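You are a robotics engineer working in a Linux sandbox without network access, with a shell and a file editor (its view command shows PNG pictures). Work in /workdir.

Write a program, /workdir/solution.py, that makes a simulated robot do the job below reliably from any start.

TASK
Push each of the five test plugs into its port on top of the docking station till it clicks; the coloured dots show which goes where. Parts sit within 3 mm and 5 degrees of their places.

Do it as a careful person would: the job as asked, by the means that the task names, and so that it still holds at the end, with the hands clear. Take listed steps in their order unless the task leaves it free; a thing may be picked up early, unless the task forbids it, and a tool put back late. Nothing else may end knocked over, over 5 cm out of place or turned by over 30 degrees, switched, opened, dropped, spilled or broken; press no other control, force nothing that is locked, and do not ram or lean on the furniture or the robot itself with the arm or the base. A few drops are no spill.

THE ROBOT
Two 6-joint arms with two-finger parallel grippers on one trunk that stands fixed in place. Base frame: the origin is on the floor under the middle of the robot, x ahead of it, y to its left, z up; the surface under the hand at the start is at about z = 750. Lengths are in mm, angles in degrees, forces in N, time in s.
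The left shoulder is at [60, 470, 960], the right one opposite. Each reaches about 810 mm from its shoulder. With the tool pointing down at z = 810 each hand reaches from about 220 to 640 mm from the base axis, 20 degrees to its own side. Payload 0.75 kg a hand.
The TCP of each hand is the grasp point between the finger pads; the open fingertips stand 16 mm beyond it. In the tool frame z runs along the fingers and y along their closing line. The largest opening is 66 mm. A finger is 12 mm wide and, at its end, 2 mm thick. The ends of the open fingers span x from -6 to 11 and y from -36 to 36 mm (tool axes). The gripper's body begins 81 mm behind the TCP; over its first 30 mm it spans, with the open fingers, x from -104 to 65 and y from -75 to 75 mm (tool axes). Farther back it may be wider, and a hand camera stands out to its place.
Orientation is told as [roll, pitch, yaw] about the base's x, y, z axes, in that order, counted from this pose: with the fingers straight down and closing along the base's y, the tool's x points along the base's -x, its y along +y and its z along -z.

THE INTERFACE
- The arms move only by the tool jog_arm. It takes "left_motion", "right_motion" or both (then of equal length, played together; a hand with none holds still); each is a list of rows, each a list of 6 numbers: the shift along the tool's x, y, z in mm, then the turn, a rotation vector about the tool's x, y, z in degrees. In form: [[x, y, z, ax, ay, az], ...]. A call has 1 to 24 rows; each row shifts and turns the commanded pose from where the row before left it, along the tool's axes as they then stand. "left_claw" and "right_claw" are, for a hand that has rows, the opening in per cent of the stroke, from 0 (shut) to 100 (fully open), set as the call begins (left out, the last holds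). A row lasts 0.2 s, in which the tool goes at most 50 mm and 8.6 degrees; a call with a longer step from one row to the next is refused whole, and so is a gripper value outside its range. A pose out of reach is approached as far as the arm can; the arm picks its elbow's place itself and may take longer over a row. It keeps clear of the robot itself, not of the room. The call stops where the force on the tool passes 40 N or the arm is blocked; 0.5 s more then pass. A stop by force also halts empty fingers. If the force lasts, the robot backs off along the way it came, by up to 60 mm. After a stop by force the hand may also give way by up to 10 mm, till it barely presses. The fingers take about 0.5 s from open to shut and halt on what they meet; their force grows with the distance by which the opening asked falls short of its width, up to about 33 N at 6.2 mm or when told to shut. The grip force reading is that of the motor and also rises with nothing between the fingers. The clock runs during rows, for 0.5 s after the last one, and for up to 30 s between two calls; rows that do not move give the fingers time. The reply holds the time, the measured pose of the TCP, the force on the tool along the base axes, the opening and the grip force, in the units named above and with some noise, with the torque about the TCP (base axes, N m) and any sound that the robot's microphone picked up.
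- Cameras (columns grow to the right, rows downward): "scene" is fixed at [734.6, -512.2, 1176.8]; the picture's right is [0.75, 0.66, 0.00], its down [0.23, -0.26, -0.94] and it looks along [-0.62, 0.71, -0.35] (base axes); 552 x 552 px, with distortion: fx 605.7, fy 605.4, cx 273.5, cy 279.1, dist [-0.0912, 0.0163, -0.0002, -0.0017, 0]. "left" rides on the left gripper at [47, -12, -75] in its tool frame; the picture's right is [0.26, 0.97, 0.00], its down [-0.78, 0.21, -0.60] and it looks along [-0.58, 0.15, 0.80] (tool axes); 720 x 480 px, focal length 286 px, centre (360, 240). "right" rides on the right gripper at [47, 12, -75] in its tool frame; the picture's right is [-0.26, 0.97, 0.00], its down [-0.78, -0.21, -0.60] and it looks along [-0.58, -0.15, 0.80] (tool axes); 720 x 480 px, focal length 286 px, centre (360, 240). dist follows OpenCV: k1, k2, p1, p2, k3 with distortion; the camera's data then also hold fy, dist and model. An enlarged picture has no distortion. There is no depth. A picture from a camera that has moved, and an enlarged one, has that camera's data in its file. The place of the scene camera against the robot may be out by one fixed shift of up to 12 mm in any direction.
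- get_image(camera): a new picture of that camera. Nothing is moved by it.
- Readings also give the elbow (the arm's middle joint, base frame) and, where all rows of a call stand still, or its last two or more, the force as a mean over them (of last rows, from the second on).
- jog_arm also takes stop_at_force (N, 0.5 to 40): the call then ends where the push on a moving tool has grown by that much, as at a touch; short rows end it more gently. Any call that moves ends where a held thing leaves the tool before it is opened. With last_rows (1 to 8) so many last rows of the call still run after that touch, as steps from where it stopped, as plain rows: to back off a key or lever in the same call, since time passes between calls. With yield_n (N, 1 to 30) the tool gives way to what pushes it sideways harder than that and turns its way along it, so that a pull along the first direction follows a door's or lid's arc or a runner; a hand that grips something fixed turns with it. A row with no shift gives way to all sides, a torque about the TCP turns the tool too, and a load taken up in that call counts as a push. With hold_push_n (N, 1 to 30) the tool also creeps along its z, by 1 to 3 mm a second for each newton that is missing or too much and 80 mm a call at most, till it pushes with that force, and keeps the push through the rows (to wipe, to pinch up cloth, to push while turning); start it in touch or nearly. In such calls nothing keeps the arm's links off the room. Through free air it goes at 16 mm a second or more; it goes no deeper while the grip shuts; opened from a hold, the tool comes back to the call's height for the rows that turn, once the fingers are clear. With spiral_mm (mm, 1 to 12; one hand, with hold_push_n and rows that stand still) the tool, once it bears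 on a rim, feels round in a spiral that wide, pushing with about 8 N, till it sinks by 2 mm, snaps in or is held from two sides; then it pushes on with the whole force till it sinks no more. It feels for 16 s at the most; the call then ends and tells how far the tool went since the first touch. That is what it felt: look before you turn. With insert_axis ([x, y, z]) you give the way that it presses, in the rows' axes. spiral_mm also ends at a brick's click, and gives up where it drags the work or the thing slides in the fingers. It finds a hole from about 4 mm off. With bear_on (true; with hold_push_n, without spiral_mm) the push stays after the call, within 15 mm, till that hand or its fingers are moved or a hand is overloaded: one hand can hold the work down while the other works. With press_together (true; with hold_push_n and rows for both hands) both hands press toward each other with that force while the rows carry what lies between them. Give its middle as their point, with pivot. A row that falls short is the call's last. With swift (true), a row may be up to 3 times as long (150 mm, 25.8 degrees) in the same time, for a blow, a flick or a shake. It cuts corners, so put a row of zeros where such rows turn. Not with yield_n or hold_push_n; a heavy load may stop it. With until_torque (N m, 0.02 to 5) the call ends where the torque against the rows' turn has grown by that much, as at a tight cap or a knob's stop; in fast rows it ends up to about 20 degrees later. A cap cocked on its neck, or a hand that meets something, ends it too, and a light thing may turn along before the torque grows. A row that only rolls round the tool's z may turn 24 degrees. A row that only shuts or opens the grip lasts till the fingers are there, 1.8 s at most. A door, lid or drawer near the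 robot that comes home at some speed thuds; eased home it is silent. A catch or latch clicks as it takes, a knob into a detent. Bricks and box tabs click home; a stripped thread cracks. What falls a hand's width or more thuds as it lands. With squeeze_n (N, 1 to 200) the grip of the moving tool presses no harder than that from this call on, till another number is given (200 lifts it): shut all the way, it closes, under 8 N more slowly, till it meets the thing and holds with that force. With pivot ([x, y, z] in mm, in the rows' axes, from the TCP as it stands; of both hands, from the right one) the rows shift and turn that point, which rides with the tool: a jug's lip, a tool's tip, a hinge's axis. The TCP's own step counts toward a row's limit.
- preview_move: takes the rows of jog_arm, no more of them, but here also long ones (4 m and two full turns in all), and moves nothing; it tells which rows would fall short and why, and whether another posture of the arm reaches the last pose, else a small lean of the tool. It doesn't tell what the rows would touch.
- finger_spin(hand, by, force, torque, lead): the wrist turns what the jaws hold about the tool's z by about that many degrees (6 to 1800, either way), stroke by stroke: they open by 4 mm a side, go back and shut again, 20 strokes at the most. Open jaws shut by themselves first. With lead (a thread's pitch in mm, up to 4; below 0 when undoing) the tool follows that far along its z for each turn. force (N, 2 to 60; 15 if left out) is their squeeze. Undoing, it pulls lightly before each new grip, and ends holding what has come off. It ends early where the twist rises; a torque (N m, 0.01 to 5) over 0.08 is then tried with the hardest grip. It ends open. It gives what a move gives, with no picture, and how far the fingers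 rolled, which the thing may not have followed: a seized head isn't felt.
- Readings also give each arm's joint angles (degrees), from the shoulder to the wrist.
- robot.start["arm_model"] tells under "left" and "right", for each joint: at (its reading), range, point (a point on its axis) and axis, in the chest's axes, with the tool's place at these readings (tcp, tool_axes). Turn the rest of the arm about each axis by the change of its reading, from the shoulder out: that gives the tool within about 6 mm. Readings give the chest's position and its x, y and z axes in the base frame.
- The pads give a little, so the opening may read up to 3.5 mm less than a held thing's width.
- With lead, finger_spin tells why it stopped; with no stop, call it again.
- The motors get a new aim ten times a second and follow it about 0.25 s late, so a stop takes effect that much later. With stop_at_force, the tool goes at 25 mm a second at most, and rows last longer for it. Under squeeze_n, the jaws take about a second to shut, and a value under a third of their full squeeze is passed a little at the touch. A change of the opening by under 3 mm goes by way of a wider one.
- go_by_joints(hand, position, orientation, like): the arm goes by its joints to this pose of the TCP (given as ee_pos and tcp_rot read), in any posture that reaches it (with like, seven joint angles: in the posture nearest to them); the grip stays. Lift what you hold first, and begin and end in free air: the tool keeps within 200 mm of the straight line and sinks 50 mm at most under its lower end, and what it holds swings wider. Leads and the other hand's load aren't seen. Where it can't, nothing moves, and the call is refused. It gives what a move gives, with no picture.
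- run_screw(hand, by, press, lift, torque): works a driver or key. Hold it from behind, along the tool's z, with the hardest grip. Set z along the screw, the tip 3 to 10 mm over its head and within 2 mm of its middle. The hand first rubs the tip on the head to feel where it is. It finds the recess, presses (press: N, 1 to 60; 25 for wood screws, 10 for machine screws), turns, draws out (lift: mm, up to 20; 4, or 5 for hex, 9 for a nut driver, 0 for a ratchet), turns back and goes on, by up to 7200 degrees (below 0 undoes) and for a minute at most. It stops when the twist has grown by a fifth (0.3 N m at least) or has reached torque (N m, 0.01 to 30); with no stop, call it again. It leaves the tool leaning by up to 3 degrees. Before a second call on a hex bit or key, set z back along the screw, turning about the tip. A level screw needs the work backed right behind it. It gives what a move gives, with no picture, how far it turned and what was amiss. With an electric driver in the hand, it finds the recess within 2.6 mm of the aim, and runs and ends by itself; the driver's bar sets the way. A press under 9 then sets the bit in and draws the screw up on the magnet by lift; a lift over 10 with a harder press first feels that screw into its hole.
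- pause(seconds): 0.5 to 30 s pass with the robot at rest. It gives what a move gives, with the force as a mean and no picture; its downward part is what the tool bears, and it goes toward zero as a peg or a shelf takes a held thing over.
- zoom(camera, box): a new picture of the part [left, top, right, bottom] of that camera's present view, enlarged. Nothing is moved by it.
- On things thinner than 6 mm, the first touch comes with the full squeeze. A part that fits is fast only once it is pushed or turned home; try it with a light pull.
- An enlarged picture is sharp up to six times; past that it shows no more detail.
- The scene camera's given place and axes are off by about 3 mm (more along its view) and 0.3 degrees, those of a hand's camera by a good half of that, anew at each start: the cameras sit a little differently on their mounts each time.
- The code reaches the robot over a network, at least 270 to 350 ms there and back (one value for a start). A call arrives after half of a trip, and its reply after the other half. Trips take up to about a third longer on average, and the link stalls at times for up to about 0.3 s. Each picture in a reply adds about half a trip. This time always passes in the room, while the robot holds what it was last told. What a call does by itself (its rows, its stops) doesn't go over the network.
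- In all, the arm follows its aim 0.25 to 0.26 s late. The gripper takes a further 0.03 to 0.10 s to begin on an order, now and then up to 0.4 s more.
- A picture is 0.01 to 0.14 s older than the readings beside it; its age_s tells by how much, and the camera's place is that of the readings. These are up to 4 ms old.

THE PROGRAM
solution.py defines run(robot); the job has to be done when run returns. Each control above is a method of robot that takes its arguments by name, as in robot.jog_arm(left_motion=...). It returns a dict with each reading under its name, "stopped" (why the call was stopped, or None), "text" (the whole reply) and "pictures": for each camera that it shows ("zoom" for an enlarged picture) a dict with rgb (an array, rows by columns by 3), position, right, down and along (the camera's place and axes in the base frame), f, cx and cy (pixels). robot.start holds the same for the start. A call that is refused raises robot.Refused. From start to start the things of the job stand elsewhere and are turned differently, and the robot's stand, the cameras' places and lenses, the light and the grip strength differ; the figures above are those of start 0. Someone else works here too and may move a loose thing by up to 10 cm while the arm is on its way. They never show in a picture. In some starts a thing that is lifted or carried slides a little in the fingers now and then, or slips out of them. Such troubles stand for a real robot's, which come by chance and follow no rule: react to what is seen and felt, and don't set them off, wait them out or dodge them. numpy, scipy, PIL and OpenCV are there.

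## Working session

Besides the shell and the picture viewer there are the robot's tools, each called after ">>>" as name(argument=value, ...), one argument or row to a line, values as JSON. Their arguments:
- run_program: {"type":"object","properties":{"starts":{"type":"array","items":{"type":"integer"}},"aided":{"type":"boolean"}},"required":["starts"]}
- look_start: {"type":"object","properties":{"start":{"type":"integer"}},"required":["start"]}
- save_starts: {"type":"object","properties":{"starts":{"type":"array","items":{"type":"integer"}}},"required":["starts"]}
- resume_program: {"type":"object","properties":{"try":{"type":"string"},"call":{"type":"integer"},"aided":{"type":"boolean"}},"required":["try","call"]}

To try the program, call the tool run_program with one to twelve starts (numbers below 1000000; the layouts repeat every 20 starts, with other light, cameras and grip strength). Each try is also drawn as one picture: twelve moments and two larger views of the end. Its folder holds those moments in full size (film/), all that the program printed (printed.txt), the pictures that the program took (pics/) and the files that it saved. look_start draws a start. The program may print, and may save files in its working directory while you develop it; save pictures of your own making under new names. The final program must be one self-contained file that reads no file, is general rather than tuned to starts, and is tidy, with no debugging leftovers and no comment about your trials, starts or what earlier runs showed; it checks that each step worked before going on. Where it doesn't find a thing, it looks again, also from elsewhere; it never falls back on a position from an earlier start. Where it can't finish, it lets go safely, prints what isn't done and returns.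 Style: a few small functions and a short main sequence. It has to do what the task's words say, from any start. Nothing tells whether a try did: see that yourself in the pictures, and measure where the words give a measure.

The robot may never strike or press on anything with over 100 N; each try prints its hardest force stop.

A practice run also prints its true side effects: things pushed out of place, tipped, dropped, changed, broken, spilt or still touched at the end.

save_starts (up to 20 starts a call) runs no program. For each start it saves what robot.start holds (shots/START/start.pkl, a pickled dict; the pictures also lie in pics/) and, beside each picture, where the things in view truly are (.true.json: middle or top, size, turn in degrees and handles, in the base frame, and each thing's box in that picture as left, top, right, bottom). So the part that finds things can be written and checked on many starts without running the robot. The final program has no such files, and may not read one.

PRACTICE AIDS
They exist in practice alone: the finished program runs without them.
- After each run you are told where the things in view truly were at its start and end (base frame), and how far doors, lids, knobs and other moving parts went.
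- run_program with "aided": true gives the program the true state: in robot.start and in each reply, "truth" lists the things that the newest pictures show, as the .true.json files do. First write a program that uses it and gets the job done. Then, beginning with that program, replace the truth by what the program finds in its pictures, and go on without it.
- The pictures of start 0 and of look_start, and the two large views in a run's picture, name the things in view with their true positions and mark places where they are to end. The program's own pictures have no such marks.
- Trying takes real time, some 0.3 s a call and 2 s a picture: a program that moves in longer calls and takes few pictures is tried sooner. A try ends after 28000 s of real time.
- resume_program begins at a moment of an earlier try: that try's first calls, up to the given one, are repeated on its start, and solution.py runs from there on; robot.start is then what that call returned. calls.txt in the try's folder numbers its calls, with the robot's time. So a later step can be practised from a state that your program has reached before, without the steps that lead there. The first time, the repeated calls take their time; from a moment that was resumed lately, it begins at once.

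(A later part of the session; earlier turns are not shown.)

```bash
cd /workdir; cat src/p1_base.py src/dbg.py src/p2_see.py
```

```text
"""Pushes the five test plugs into their ports on the docking station.

Lengths are in mm, angles in degrees, poses are 4 x 4 matrices. The arms are calibrated against
the dock, and each plug is measured on the table, in the fingers and above its port.
"""
import contextlib
import functools
import itertools
import re
from collections import namedtuple

import cv2
import numpy as np
from scipy.ndimage import gaussian_filter1d, map_coordinates
from scipy.optimize import least_squares
from scipy.spatial import ConvexHull
from scipy.spatial.transform import Rotation

TABLE_Z = 750.0
DOCK_HEIGHT, RACK_HEIGHT = 86.0, 22.0
UP = np.array([0.0, 0.0, 1.0])
DOWN = np.diag([-1.0, 1.0, -1.0])

# A plug's frame: origin where the tip leaves the body, z towards its back, x along its wide side.
# The dock's frame: origin in the middle of its top, y along the row of ports, z up.
# A colour is its hue, how far the hue may be off, and its least saturation.
Kind = namedtuple("Kind", "body tip port_y rim colour")
KINDS = {
    "green": Kind((15.0, 14.0, 30.0), (11.7, 8.0, 13.0), 0.0, (4.9, 6.8), (130, 50, 0.12)),
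    "yellow": Kind((21.0, 12.0, 28.0), (14.0, 4.5, 9.0), 44.0, (3.15, 7.95), (51, 12, 0.35)),
    "blue": Kind((14.0, 8.0, 27.0), (8.3, 2.5, 7.0), -44.0, (2.15, 5.1), (218, 18, 0.3)),
    "red": Kind((18.0, 9.0, 34.0), (12.0, 4.5, 9.0), 88.0, (3.15, 6.95), (0, 17, 0.35)),
    "white": Kind((11.0, 11.0, 28.0), (3.5, 3.5, 14.0), -88.0, (2.57, 2.57), None),
}
RACK_SLOTS = {"red": 40.0, "blue": -40.0}


class Failed(Exception):
    """A step did not work out."""


# ---------------------------------------------------------------- geometry

inv = np.linalg.inv
norm = np.linalg.norm


def unit(v):
    return v / np.maximum(norm(v, axis=-1, keepdims=True), 1e-9)


def turn(vector):
    return Rotation.from_rotvec(np.array(vector, float), degrees=True).as_matrix()


def rotvec(R):
    return Rotation.from_matrix(R[:3, :3]).as_rotvec(degrees=True)


def frame(R=np.eye(3), p=(0, 0, 0)):
    T = np.eye(4)
    T[:3, :3], T[:3, 3] = R, p
    return T


def shift(x=0.0, y=0.0, z=0.0):
    return frame(p=(x, y, z))


def spin(x=0.0, y=0.0, z=0.0):
    return frame(turn([x, y, z]))


def apply(T, points):
    return np.asarray(points, float) @ T[:3, :3].T + T[:3, 3]


def nudged(T, step):
    """T turned about its own origin by step[:3] and shifted by step[3:], in the outer axes."""
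    return frame(turn(step[:3]) @ T[:3, :3], T[:3, 3] + step[3:])


def gap(A, B):
    """The step that nudges B onto A."""
    return np.r_[rotvec(A[:3, :3] @ B[:3, :3].T), A[:3, 3] - B[:3, 3]]


def between(A, B, length, angle):
    """The poses on the straight way from A to B, in steps of at most this length and angle."""
    step = gap(B, A)
    count = int(max(norm(step[3:]) / length, norm(step[:3]) / angle)) + 1
    return [nudged(A, step * i / count) for i in range(1, count + 1)]


def either(first, second):
    return second if first is None else first


def box(low, high, pose=np.eye(4)):
    """The pose of a box's middle, and its half sizes."""
    return pose @ shift(*np.add(low, high) / 2), np.subtract(high, low) / 2


def corners(box):
    return apply(box[0], box[1] * list(itertools.product((-1, 1), repeat=3)))


def distances(points, boxes):
    """From each point to the nearest box; below zero inside."""
    poses, halves = (np.array(column) for column in zip(*boxes))
    d = abs((points - poses[:, None, :3, 3]) @ poses[:, :3, :3]) - halves[:, None]
    return (np.sqrt(np.square(np.maximum(d, 0)).sum(2)) + np.minimum(d.max(2), 0)).min(0)


def blocked(eye, points, hulls):
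    """Which of the points these convex hulls hide from the eye."""
    ends, hidden = points + 3 * unit(eye - points), np.zeros(len(points), bool)
    for faces in (hull.equations for hull in hulls):
        a, b = faces[:, :3] @ eye + faces[:, 3], ends @ faces[:, :3].T + faces[:, 3]
        crossing = a / np.where(a == b, 1e-9, a - b)
        enters = np.where(a > 0, np.where(b > 0, 1, crossing), 0).max(1)
        hidden |= enters < np.where((a <= 0) & (b > 0), crossing, 1).min(1)
    return hidden


def circle(count):
    a = np.linspace(0, 2 * np.pi, count, endpoint=False)
    return np.c_[np.cos(a), np.sin(a), 0 * a]


import pickle as _pk, time as _tm
_F = open('dbg.txt', 'w'); _PICS = []; _T = {'t': 0, 'tag': ''}
np.set_printoptions(precision=2, suppress=True, linewidth=200)
def trace(*a):
    print('%6.1f' % _T['t'], *[round(float(x), 2) if isinstance(x, (float, np.floating)) else x for x in a], file=_F, flush=True)
def keep(hand, view):
    picture = view.picture
    n = len(_PICS); _PICS.append(n)
    _pk.dump(dict(hand=hand.name, q=hand.q, tool=hand.pose, pose=view.pose, errors=hand.errors, mount=hand.mount, width=hand.width, held=hand.held, t=_T['t'], tag=_T['tag'], truth=_T.get('truth'), screens={k if isinstance(k, str) else k.name: [h.points[h.vertices] for h in v] for k, v in view.screens.items()}, dock=_T.get('dock'), plugs=_T.get('plugs'),
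                  picture={**{k: v for k, v in picture.items() if k != 'rgb'}, 'png': cv2.imencode('.png', picture['rgb'])[1]}), open('view%03d.pkl' % n, 'wb'))
    trace('   [view %d %s f=%d]' % (n, hand.name, view.f))
def note(hand, reply, n, options):
    _T['t'] = reply['time']
    if reply.get('truth'): _T['truth'] = reply['truth']
    extra = [l for l in reply['text'].splitlines() if not l.startswith(('time', 'left_', 'right_', 'chest', 'left joints', 'right joints'))]
    trace('      jog', hand.name[0], n, options or '', hand.pose[:3, 3], 'F', np.array(reply[hand.name + '_force']), 'w', hand.width, reply['stopped'] or '', ' | '.join(l for l in extra if not l.startswith('stopped')))

def tag(t):
    _T['tag'] = t; trace('==', t)
def tell(name):
    th = _T.get('truth')
    if th:
        d = [t['centre'] for t in th if 'dock' in t['name']]
        trace('   TRUTH', [(t['centre'], t['yaw'], t['tilt']) for t in th if t['name'].startswith(name)], 'dock', d)

# ---------------------------------------------------------------- pictures

class View:
    """A picture with the pose of its camera."""

    def __init__(self, picture, pose):
        self.rgb = np.asarray(picture["rgb"])
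        self.f = picture["f"]
        self.centre = np.array([picture["cx"], picture["cy"]]) - 0.5
        self.pose = pose
        smooth = cv2.GaussianBlur(self.rgb.astype(np.float32) / 255, (0, 0), 0.7)
        self.hsv = cv2.cvtColor(smooth, cv2.COLOR_RGB2HSV)
        self.cache, self.screens = {}, {}

    @property
    def eye(self):
        return self.pose[:3, 3]

    def project(self, points):
        c = (points - self.eye) @ self.pose[:3, :3]
        return c[..., :2] / np.maximum(c[..., 2:], 1.0) * self.f + self.centre

    def ray(self, uv):
        d = (np.asarray(uv, float) - self.centre) / self.f
        return np.concatenate([d, np.ones(d.shape[:-1] + (1,))], -1) @ self.pose[:3, :3].T

    def at_height(self, uv, z):
        d = self.ray(uv)
        return self.eye + d * (z - self.eye[2]) / np.minimum(d[..., 2:], -1e-3)

    def scale(self, point):
        """Pixels per mm at the point."""
        return self.f / max((point - self.eye) @ self.pose[:3, 2], 1.0)

    def sample(self, image, points):
        uv = self.project(points)
        return map_coordinates(image, [uv[..., 1], uv[..., 0]], output=float, order=1)

    def inside(self, uv, margin=4):
        return ((uv > margin) & (uv < np.array(self.rgb.shape[1::-1]) - 1 - margin)).all(-1)

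    def screen(self, name, parts):
        """Notes a thing that may be in the way, by the corners of its convex parts."""
        self.screens[name] = [ConvexHull(part) for part in parts]

    def hidden(self, points, owner=None):
        """Which of the points, that belong to the owner, are out of the picture or behind another thing."""
        hulls = [hull for name, parts in self.screens.items() if name != owner for hull in parts]
        return ~self.inside(self.project(points)) | blocked(self.eye, points, hulls)

    def across(self, points, normals):
        """For edges in the planes through the eye with these normals: their pixels, their normals
        in the picture and the pixels per mm across them."""
        n = normals @ self.pose[:3, :2]
        depth = np.maximum((points - self.eye) @ self.pose[:3, 2], 1.0)
        return self.project(points), unit(n), self.f / depth / np.maximum(norm(n, axis=1), 0.1)


def silhouette(uv, size):
    hull = cv2.convexHull(np.round(uv * 16).astype(np.int32))
    return cv2.fillConvexPoly(np.zeros(size, np.uint8), hull, 255, cv2.LINE_AA, 4).astype(np.float32) / 255


def camera_pose(picture):
    axes = np.array([picture["right"], picture["down"], picture["along"]]).T
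    return frame(Rotation.from_matrix(axes).as_matrix(), picture["position"])


def profiles(image, uv, normals, reach):
    """Samples the image every half pixel along the normals."""
    s = np.arange(-2 * reach - 5, 2 * reach + 5, 0.5)
    at = uv[:, None] + s[:, None] * normals[:, None]
    return s, map_coordinates(image, [at[..., 1], at[..., 0]], output=float, order=1, mode="nearest")


def peaks(response, s, reach, gate=1.0):
    """The place and the height of the best peak near the middle of each profile."""
    rows = np.arange(len(response))
    i = (response * gate * np.exp(-0.5 * (s / reach) ** 2)).argmax(1)
    height = (response * gate)[rows, i]
    for _ in range(3):
        i = np.clip(i, 2, len(s) - 3)
        i = i + np.stack([response[rows, i + k] for k in (-1, 0, 1)]).argmax(0) - 1
    a, b, c = (response[rows, i + k] for k in (-1, 0, 1))
    place = s[i] + 0.5 * np.clip(0.5 * (a - c) / np.minimum(a - 2 * b + c, -1e-9), -1, 1)
    return place, height * (abs(place) < 2 * reach)


# Edge points of a model, found in a picture: each lies `miss` mm off along its normal, and a
# pixel there is 1 / scale mm. Blur makes bright edges (`swell`) seem to stand further out.
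Edges = namedtuple("Edges", "points normals miss scale swell")


def fit_pose(measure, pose, spread, reaches, noise=0.35, prior=None, axes=np.eye(4)):
    """Moves the pose until the edges that measure(pose, reach) finds lie on the model. `spread`
    is how far it may stray from the prior (else from where it began), about and along the axes.
    Returns the pose, the number of edge points that fit and their information matrix."""
    prior = pose if prior is None else prior
    stiff = np.kron(np.eye(2), axes[:3, :3].T) / np.array(spread, float)[:, None]
    stiff = np.block([[stiff.T @ stiff, np.zeros((6, 1))], [np.zeros(6), 1 / 0.3 ** 2]])
    for reach in reaches:
        e = measure(pose, reach)
        if len(e.miss) < 12:
            return pose, 0, stiff[:6, :6]
        J = np.c_[np.radians(np.cross(e.points - pose[:3, 3], e.normals)), e.normals]
        J = np.c_[J * e.scale[:, None], e.swell]
        step, astray = np.zeros(7), np.r_[gap(pose, prior), 0]
        for width in np.geomspace(max(reach * np.median(e.scale), 1), 2 * noise, 8):
            left = e.miss * e.scale - J @ step
            weight = 0.25 / noise ** 2 / (1 + (left / width) ** 2) ** 2
            info = J.T @ (J * weight[:, None]) + stiff
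            step = np.linalg.solve(info, J.T @ (weight * e.miss * e.scale) - stiff @ astray)
        pose = nudged(pose, step[:6])
    return pose, int((abs(left) < 2.5 * noise).sum()), inv(inv(info)[:6, :6])


def surest(fits):
    return max(fits, key=lambda fit: fit[0], default=(0.0, None))


def colour_mask(view, name, least):
    h, s, v = view.hsv.transpose(2, 0, 1)
    if name == "white":
        return (s < 0.2) & (v > 0.35)
    hue, width, _ = KINDS[name].colour
    return (abs((h - hue + 180) % 360 - 180) < min(width, 35)) & (s > least) & (v > 0.12)


def blobs(mask, least):
    """The outlines of the patches of a mask."""
    found = cv2.findContours(mask.astype(np.uint8), cv2.RETR_LIST, cv2.CHAIN_APPROX_NONE)[0]
    return [c[:, 0].astype(np.float32) for c in found if cv2.contourArea(c, True) < -least]


# ---------------------------------------------------------------- the dock

DOT_X, DOT_RADIUS, RIM_Z = -10.4, 3.56, 0.33
LABEL_X, LABEL_Z = -15.0, (-5.4, -31.8)


def dock_marks():
    """Rows of point, outward normal, face normal, and 1 for a thin line or 0 for an edge."""
    marks = []
    for name, kind in KINDS.items():
        (hx, hy), y = kind.rim, kind.port_y
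        for n in circle(20):
            marks.append([*(n * DOT_RADIUS + [DOT_X, y, 0]), *n, *UP, 0])
            if name == "white":
                marks.append([*(n * hx + [0, y, RIM_Z]), *n, *UP, 1])
        for s in (-1, 1) if name != "white" else ():
            marks += [[s * hx, y + t, RIM_Z, s, 0, 0, *UP, 1] for t in np.linspace(1.2 - hy, hy - 1.2, 9)]
            marks += [[t, y + s * hy, RIM_Z, 0, s, 0, *UP, 1] for t in np.linspace(1.2 - hx, hx - 1.2, 4)]
    for y, (z, s) in itertools.product(np.linspace(-107, 107, 23), zip(LABEL_Z, (1, -1))):
        marks.append([LABEL_X, y, z, 0, 0, s, -1, 0, 0, 0])
    return np.array(marks, float)


DOCK_MARKS = dock_marks()


def dock_edges(view, dock, reach):
    points = apply(dock, DOCK_MARKS[:, :3])
    out, face = (DOCK_MARKS[:, k:k + 3] @ dock[:3, :3].T for k in (3, 6))
    sight = unit(points - view.eye)
    normals = unit(np.cross(np.cross(out, face), sight))
    normals *= np.sign((normals * out).sum(1))[:, None]
    uv, n, scale = view.across(points, normals)
    seen = ~view.hidden(points, "dock") & ((sight * face).sum(1) < -0.17)
    size = np.median(scale[seen]) if seen.any() else 1.0
    reach, line, blur = max(reach * size, 1.2), DOCK_MARKS[:, 9] > 0, max(1.4, 0.5 * size)
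    s, grey = profiles(view.rgb.max(2), uv, n, reach)
    ridge = -gaussian_filter1d(grey, blur, order=2) * blur ** 2 * 3
    edge = -gaussian_filter1d(grey, 1.6, order=1) * 1.6
    place, height = peaks(np.where(line[:, None], ridge, edge), s, reach)
    seen &= height > 0.15 * (np.percentile(grey, 25, axis=1) + 15)
    return Edges(points[seen], normals[seen], (place / scale)[seen], scale[seen], ~line[seen])


def dot_spots(view, z):
    """Round patches of the dots' size and colours, as (name, place at height z)."""
    value = view.hsv[..., 2]
    bright = value > 0.7 * cv2.dilate(value, np.ones((7, 7)))
    spots = []
    for name in KINDS:
        for outline in blobs(colour_mask(view, name, 0.3) & bright, 3):
            flat = view.at_height(outline, z)
            middle, sides, _ = cv2.minAreaRect(flat[:, :2].astype(np.float32))
            if 3.5 < min(sides) and max(sides) < 11:
                spots.append((name, np.r_[middle, z]))
    return spots


def dock_guesses(view, expected, slack):
    """Level poses of the dock that put several dots on patches of their colours, best first."""
    spots = dot_spots(view, expected[2, 3])
    guesses = {}
    for (a, p), (b, q) in itertools.combinations(spots, 2):
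        if a == b or not 0.8 < norm(p - q) / abs(KINDS[a].port_y - KINDS[b].port_y) < 1.25:
            continue
        pitch = (p - q) / (KINDS[a].port_y - KINDS[b].port_y)
        middle = p - pitch * KINDS[a].port_y
        hits = [i for i, (c, r) in enumerate(spots) if norm(middle + pitch * KINDS[c].port_y - r) < 5]
        y = unit(pitch)
        pose = frame(np.c_[np.cross(y, UP), y, UP], middle) @ shift(x=-DOT_X)
        if norm(gap(pose, expected)) < slack:
            guesses[tuple(hits)] = pose
    best = sorted(guesses, key=len, reverse=True)[:5]
    return [(guesses[hits], [spots[i] for i in hits]) for hits in best]


def fit_dock(view, pose, spread, reaches, prior=None):
    return fit_pose(lambda T, reach: dock_edges(view, T, reach), pose, spread, reaches, prior=prior)


def find_dock(view, expected, slack):
    """The dock's pose as this picture shows it and its information matrix, or None."""
    fits = [fit_dock(view, expected, (2, 2, 2, 5, 5, 5), (3, 2, 1, 0.5, 0.4))]
    for pose, spots in dock_guesses(view, expected, slack):
        dots = np.array([[DOT_X, KINDS[name].port_y, 0] for name, _ in spots])
        uv = view.project(np.array([p for _, p in spots]))
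        step = least_squares(lambda x: np.r_[(view.project(apply(nudged(pose, x), dots)) - uv).ravel(),
                                             x[:3] / 3, x[3:] / 10], np.zeros(6)).x
        fits.append(fit_dock(view, nudged(pose, step), (4, 4, 4, 10, 10, 10), (1.5, 1, 0.6, 0.4)))
    pose, count, info = max(fits, key=lambda fit: fit[1])
    return (pose, info) if count >= 60 else None


def refit_dock(view, dock):
    """The dock's pose from a close view of as little as one port, or None."""
    spread = 0.4, 0.4, 1.2, 4, 4, max((view.eye[2] - dock[2, 3]) / 60, 1.2)
    fits = [fit_dock(view, shift(*step) @ dock, spread, (2.5, 1.5, 1, 0.5, 0.4), dock) for step in [(0, 0, 0), *4.5 * circle(6)]]
    score, pose = surest((count - np.square(gap(pose, dock) / spread).sum(), pose) for pose, count, _ in fits)
    trace('   port', int(score), [f[1] for f in fits], gap(pose, dock))  #D
    return pose if score >= 23 else None
```

```bash
cd /workdir; cat src/p2b_plug.py
```

```text
# ---------------------------------------------------------------- the plugs

ROUNDING, RING_Z, NOWHERE = 1.2, 22.0, 1000.0


def body_core(name):
    """Points whose hull, grown by ROUNDING, is the plug's body."""
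    w, t, length = np.array(KINDS[name].body) - 2 * ROUNDING
    if name == "white":
        rings = (w / 2 - 1.2, 0), (w / 2, 1.5), (w / 2, length)
        return np.vstack([circle(36) * r + UP * (z + ROUNDING) for r, z in rings])
    return corners(box([-w / 2, -t / 2, ROUNDING], [w / 2, t / 2, length + ROUNDING]))


def tip_core(name):
    w, t, length = KINDS[name].tip
    if name == "white":
        return np.vstack([circle(12) * w / 2, circle(12) * w / 2 - UP * (length - 1)])
    return corners(box([-w / 2, -t / 2, 1 - length], [w / 2, t / 2, 0]))


def outline(view, core, grown):
    """Points on the outline of the core's hull, about a mm apart, and their outward normals."""
    a = core[cv2.convexHull(view.project(core).astype(np.float32), returnPoints=False).ravel()]
    b = np.roll(a, -1, axis=0)
    normals = unit(np.cross(a - view.eye, b - view.eye))
    normals *= np.sign(((a - core.mean(0)) * normals).sum(1))[:, None]
    ends = np.r_[0, np.cumsum(norm(b - a, axis=1))]
    at = np.arange(0.4, ends[-1], 0.8)
    i = np.searchsorted(ends, at) - 1
    return a[i] + unit(b - a)[i] * (at - ends[i])[:, None] + grown * normals[i], normals[i]


def likeness(view, name):
    """From 0 to 1, how well each pixel has the plug's colour."""
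    if name not in view.cache:
        h, s, v = view.hsv.transpose(2, 0, 1)
        if name == "white":
            view.cache[name] = np.clip((0.3 - s) / 0.14, 0, 1) * np.clip((v - 0.2) / 0.25, 0, 1)
        else:
            hue, width, least = KINDS[name].colour
            near = np.clip(2.5 - 2 * abs((h - hue + 180) % 360 - 180) / width, 0, 1)
            view.cache[name] = near * np.clip((s / least - 1) / 0.7, 0, 1) * np.clip((v - 0.05) / 0.08, 0, 1)
    return view.cache[name]


def filled(view, name, point):
    """The likeness with the lettering and any glare closed over, for a plug near this point."""
    scale = min(int(view.scale(point)), 12)
    if (name, scale) not in view.cache:
        like = likeness(view, name)
        if name != "white":
            glare = np.clip((view.hsv[..., 2] - 0.8) / 0.1, 0, 1)
            like = np.maximum(like, glare * cv2.morphologyEx(like, cv2.MORPH_CLOSE, np.ones((scale * 24 + 1,) * 2)))
        kernel = cv2.getStructuringElement(cv2.MORPH_ELLIPSE, (scale * 4 + 1,) * 2)
        view.cache[name, scale] = cv2.morphologyEx(like, cv2.MORPH_CLOSE, kernel)
    return view.cache[name, scale]


def contrast_edges(view, points, normals, reach, colour=None):
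    """The strongest changes of colour across the given edges; with `colour`, those that lead out of it."""
    uv, n, scale = view.across(points, normals)
    reach = max(reach * np.median(scale), 1.5)
    s = profiles(view.rgb[..., 0], uv, n, reach)[0]
    rgb = np.stack([profiles(view.rgb[..., k], uv, n, reach)[1] for k in range(3)])
    change = norm(gaussian_filter1d(rgb, 2.0, order=1), axis=0) * 2.0
    gate = 1 / (change + 10)
    if colour is not None:
        like = gaussian_filter1d(profiles(colour, uv, n, reach)[1], 2.0)
        gate *= np.clip(np.roll(like, 6, axis=1) - np.roll(like, -6, axis=1), 0, 1)
    gate[:, :6] = gate[:, -6:] = 0
    place, height = peaks(change, s, reach, gate)
    return Edges(points, normals, np.where(height > (0.3 if colour is None else 0.1), place / scale, NOWHERE), scale, np.ones(len(uv)))


def ring_edges(view, pose, reach):
    """The white plug's dark ring."""
    out = circle(48) @ pose[:3, :3].T
    points = apply(pose, circle(48) * KINDS["white"].body[0] / 2 + UP * RING_Z)
    sight = unit(points - view.eye)
    normals = unit(np.cross(np.cross(out, pose[:3, 2]), sight))
    uv, n, scale = view.across(points, normals)
    blur = 1.7 * np.median(scale)
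    reach = max(reach * np.median(scale), 1.5)
    s, grey = profiles(view.rgb[..., 1], uv, n, reach + blur / 2)
    place, height = peaks(gaussian_filter1d(np.log(grey + 20), blur, order=2) * blur ** 2, s, reach)
    edges = Edges(points, normals, np.where(height > 0.12, place / scale, NOWHERE), scale, np.zeros(len(uv)))
    return some(edges, (sight * out).sum(1) < -0.45)


def some(edges, which):
    return Edges(*(column[which] for column in edges))


def joined(parts):
    return Edges(*(np.concatenate(column) for column in zip(*parts)))


def body_edges(view, name, pose, reach, colour):
    """The body's outline. A face seen at a grazing angle may not show its colour, so its near edge will do as well."""
    core = body_core(name)
    points, normals = outline(view, apply(pose, core), ROUNDING)
    sight = unit(apply(inv(pose), view.eye) - core.mean(0))
    facing = apply(pose, core[((core - core.mean(0)) * sight * (abs(sight) > 0.3) > 0).any(1)])
    inset = (((points[:, None] - facing) * normals[:, None]).sum(2).min(1) - ROUNDING) * (name != "white")
    outer, inner = (contrast_edges(view, at, normals, reach, colour) for at in (points, points - inset[:, None] * normals))
    return outer._replace(miss=np.where(abs(inner.miss) < abs(outer.miss), inner.miss, outer.miss),
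                          scale=outer.scale * np.where(inset > 0.3, 0.35, 1))


def plug_edges(view, name, pose, reach, shaded):
    """The plug's edges that should show. In the shade of the hand, the white one has no colour to go by."""
    colour = None if shaded and name == "white" else filled(view, name, pose[:3, 3])
    parts = [body_edges(view, name, pose, reach, colour)]
    if name == "white":
        pin = contrast_edges(view, *outline(view, apply(pose, tip_core(name)), 0), reach)
        along, behind = apply(inv(pose), pin.points)[:, 2], blocked(view.eye, pin.points, [ConvexHull(apply(pose, body_core(name)))])
        parts += [ring_edges(view, pose, reach), some(pin, (along < -3) & (along > 3 - KINDS[name].tip[2]) & ~behind)]
    edges = joined(parts)
    return some(edges, ~view.hidden(edges.points, name))


def resting_poses(name, floor):
    """The ways in which the plug can stand or lie on the table, in the rack or on top of the dock."""
    (w, t, length), tip = KINDS[name].body, KINDS[name].tip[2]
    standing = shift(z=tip / 2 if floor > TABLE_Z else RACK_HEIGHT if name in RACK_SLOTS else tip)
    flat, edgewise = shift(z=t / 2) @ spin(x=90), shift(z=w / 2) @ spin(y=90)
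    if name == "white":
        rests = [spin(z=yaw) @ flat for yaw in range(0, 180, 10)] + [standing if floor > TABLE_Z else shift(z=length) @ spin(x=180)]
    else:
        rests = [spin(z=yaw) @ rest for rest in (standing, flat, edgewise) for yaw in range(0, 180, 15)]
    return [shift(z=floor) @ rest for rest in rests]


def lying(pose):
    return abs(pose[2, 2]) < 0.7


def underside(name, pose):
    return min(apply(pose, body_core(name))[:, 2].min() - ROUNDING, apply(pose, tip_core(name))[:, 2].min())


def body_middle(name, pose):
    return apply(pose, [0, 0, KINDS[name].body[2] / 2])


def matches(view, name, point, floor, slack):
    """Resting poses within `slack` mm of the point with how well they cover the plug's colour, best first."""
    centre, k, half = view.project(point), 1.5 / view.scale(point), 40
    far = half + int(1.5 * slack)
    colour = cv2.warpAffine(filled(view, name, point), np.c_[np.eye(2) * k, far - k * centre], (2 * far + 1,) * 2)
    found = []
    for rest in resting_poses(name, floor):
        middle = body_middle(name, rest)
        pose = shift(*view.at_height(centre, middle[2]) - middle) @ rest
        uv = view.project(outline(view, apply(pose, body_core(name)), ROUNDING)[0])
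        inner = silhouette((uv - centre) * k + half, (2 * half + 1,) * 2)
        band = cv2.dilate(inner, np.ones((9, 9))) - inner
        scores = cv2.matchTemplate(colour, inner / (inner.sum() + 1) - band / (band.sum() + 1), cv2.TM_CCORR)
        _, score, _, at = cv2.minMaxLoc(scores)
        found.append((score, shift(*view.at_height(centre + (np.array(at) + half - far) / k, middle[2]) - middle) @ rest))
    return sorted(found, key=lambda match: -match[0])


def markings(view, name, pose):
    """How well the picture bears out the colour, which faces are the lettered wide ones and which end has the tip."""
    (w, t, length), (tip_w, tip_t, tip) = KINDS[name].body, KINDS[name].tip
    a, b = (g.ravel() for g in np.meshgrid(np.linspace(-0.3, 0.3, 9), np.linspace(0.15, 0.85, 21)))
    eye, inside = apply(inv(pose), view.eye), apply(pose, np.c_[a * w, a * t, b * length])
    score = min(view.sample(likeness(view, name), inside).mean() - 0.3, 0)
    faces = (np.c_[w / 2 * np.sign(eye[0]) + 0 * a, a * t, b * length], -abs(unit(eye)[0])), \
            (np.c_[a * w, t / 2 * np.sign(eye[1]) + 0 * a, b * length], abs(unit(eye)[1]))
    for points, weight in faces if name != "white" else ():
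        rgb = np.array([view.sample(view.rgb[..., k], apply(pose, points)) for k in range(3)])
        lettered = rgb.min(0).std() / (rgb.max(0).mean() + 5)
        score += (abs(weight) > 0.15) * 2.5 * weight * (min(lettered, 0.2) - 0.09)
    if pose[2, 2] > 0.7:
        return score
    around = outline(view, apply(pose, tip_core(name)), 2.5)[0]
    metal, beside = (view.sample(likeness(view, "white"), points).mean() for points in (
        apply(pose, np.c_[a * tip_w, a * tip_t, -(0.3 + 0.7 * b) * tip]), around[np.argsort(around @ pose[:3, 2])[:len(around) // 2]]))
    return score + 0.4 * (metal - 0.4) - 0.35 * beside


def fit_plug(views, name, pose, spread, reaches, visible, shaded=False, **options):
    """The share of the plug's edges that the pictures bear out, and the fitted pose. At least the
    share `visible` of an outline is expected to show."""
    def measure(pose, reach):
        return joined([plug_edges(view, name, pose, reach, shaded) for view in views])

    pose = fit_pose(measure, pose, spread, reaches, 0.6, **options)[0]
    edges = measure(pose, reaches[-1])
    off = edges.miss * edges.scale
    whole = len(outline(views[0], apply(pose, body_core(name)), ROUNDING)[0]) + 42 * (name == "white")
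    return (abs(off - np.median(np.r_[off[abs(off) < 2], 0]) * edges.swell) < 1.5).sum() / max(len(off), visible * whole), pose


def refit_plug(views, name, pose, spread, axes=np.eye(4)):
    """How sure the pictures are of a plug within about `spread` of the pose, about and along the axes; and its pose."""
    fits = []
    for step in [np.zeros(6)] + [sign * step for step in np.diag(spread) if step.max() >= 3.5 for sign in (1, -1)]:
        guess = nudged(pose, np.kron(np.eye(2), axes[:3, :3]) @ step)
        fits.append(fit_plug(views, name, guess, spread, (3, 2, 1.5, 1, 0.6, 0.5), 0.55, True, prior=pose, axes=axes))
        if fits[-1][0] > 0.9:
            break
    share, found = max(fits, key=lambda fit: fit[0] - 0.01 * norm(gap(fit[1], pose)[3:]))  #D
    trace('   refit', name, share, len(views), np.kron(np.eye(2), axes[:3, :3].T) @ gap(found, pose))  #D
    return max(fits, key=lambda fit: fit[0] - 0.01 * norm(gap(fit[1], pose)[3:]))


def plug_guesses(view, name, point, floor, slack):
    """Resting poses near the point that are worth fitting."""
    guesses = []
    for score, pose in matches(view, name, point, floor, slack)[:16]:
        if score > 0.3 and len(guesses) < 4 and all(norm(gap(pose, other) * [1, 1, 1, 0, 0, 2]) > 20 for other in guesses):
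            guesses.append(pose)
    guesses += [pose @ spin(z=90) for pose in guesses if name == "green"]
    return guesses + [pose @ shift(z=KINDS[name].body[2]) @ spin(x=180) for pose in guesses if lying(pose)]


def find_plug(view, name, point, floor, slack, known=None):
    """How sure the picture is of the plug near the point, and its pose there. A known pose is favoured.
    A lying plug may be propped up on something, but that is taken to be unlikely."""
    def leeway(pose):
        return (0.3, 10) if lying(pose) else (0.6,)

    def scored(share, pose, tilt):
        alike = known is not None and norm(gap(nearest_twin(name, pose, known), known)[:3]) < 12
        return share + markings(view, name, pose) - 0.018 * tilt + 0.15 * alike, pose

    guesses, fits = plug_guesses(view, name, point, floor, slack), []
    if known is not None:
        guesses += [shift(*body_middle(name, pose) - body_middle(name, known)) @ known for pose in guesses[:1]] + [known]
    for guess in guesses:
        for tilt in leeway(guess):
            spread = tilt, tilt, 10, 6, 6, 2.5 + tilt / 3 + 2 * (floor > TABLE_Z)
            fits.append(scored(*fit_plug([view], name, guess, spread, (2, 1.5, 1, 0.6, 0.5), 0.8), tilt))
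    if known is not None and surest(fits)[0] < 1.1:
        for guess in surest(fits)[1], known:
            fits += [scored(*refit_plug([view], name, guess, (tilt, tilt, 4, 4, 4, 3)), tilt) for tilt in leeway(guess)]
    score, pose = surest(fits)  #D
    trace('   find', name, score, pose is not None and pose[:3, 3], pose is not None and pose[:3, 2], np.array(sorted(f[0] for f in fits)[::-1][:5]))  #D
    return surest(fits)


def nearest_twin(name, pose, other):
    """Of the poses in which the plug looks the same, the one nearest to the other."""
    x, y = other[:3, 0] @ pose[:3, :2]
    return pose @ spin(z=np.degrees(np.arctan2(y, x)) if name == "white" else 180 * (x < 0))


def likely_places(view, name, grid, floor):
    """The points of a level grid, 2 mm apart, where something with the plug's colour and size shows; likeliest first."""
    colour = view.sample(likeness(view, name), grid).astype(np.float32)
    colour = cv2.morphologyEx(colour, cv2.MORPH_TOPHAT, np.ones((17, 17)))
    spot = cv2.GaussianBlur(colour, (0, 0), 2.5) - cv2.GaussianBlur(colour, (0, 0), 8)
    peak = (spot == cv2.dilate(spot, np.ones((11, 11)))) & (spot > 0.17)
    points = grid[peak][np.argsort(-spot[peak])]
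    points = points[~view.hidden(points, "rack" if name in RACK_SLOTS else None)]
    fits = [matches(view, name, point, floor, 10)[0] for point in points[:12]]
    trace('   places', name, [(round(s, 2), body_middle(name, p).round()) for s, p in fits])  #D
    return [body_middle(name, pose) for score, pose in sorted(fits, key=lambda fit: -fit[0])[:3] if score > 0.4]


def wooden(view, points):
    """Which of the points show as the wooden table top."""
    h, s, v = view.hsv.transpose(2, 0, 1)
    return (view.sample(((h > 5) & (h < 60) & (s > 0.12) & (v > 0.1)) * 1.0, points) > 0.5) & ~view.hidden(points)
```

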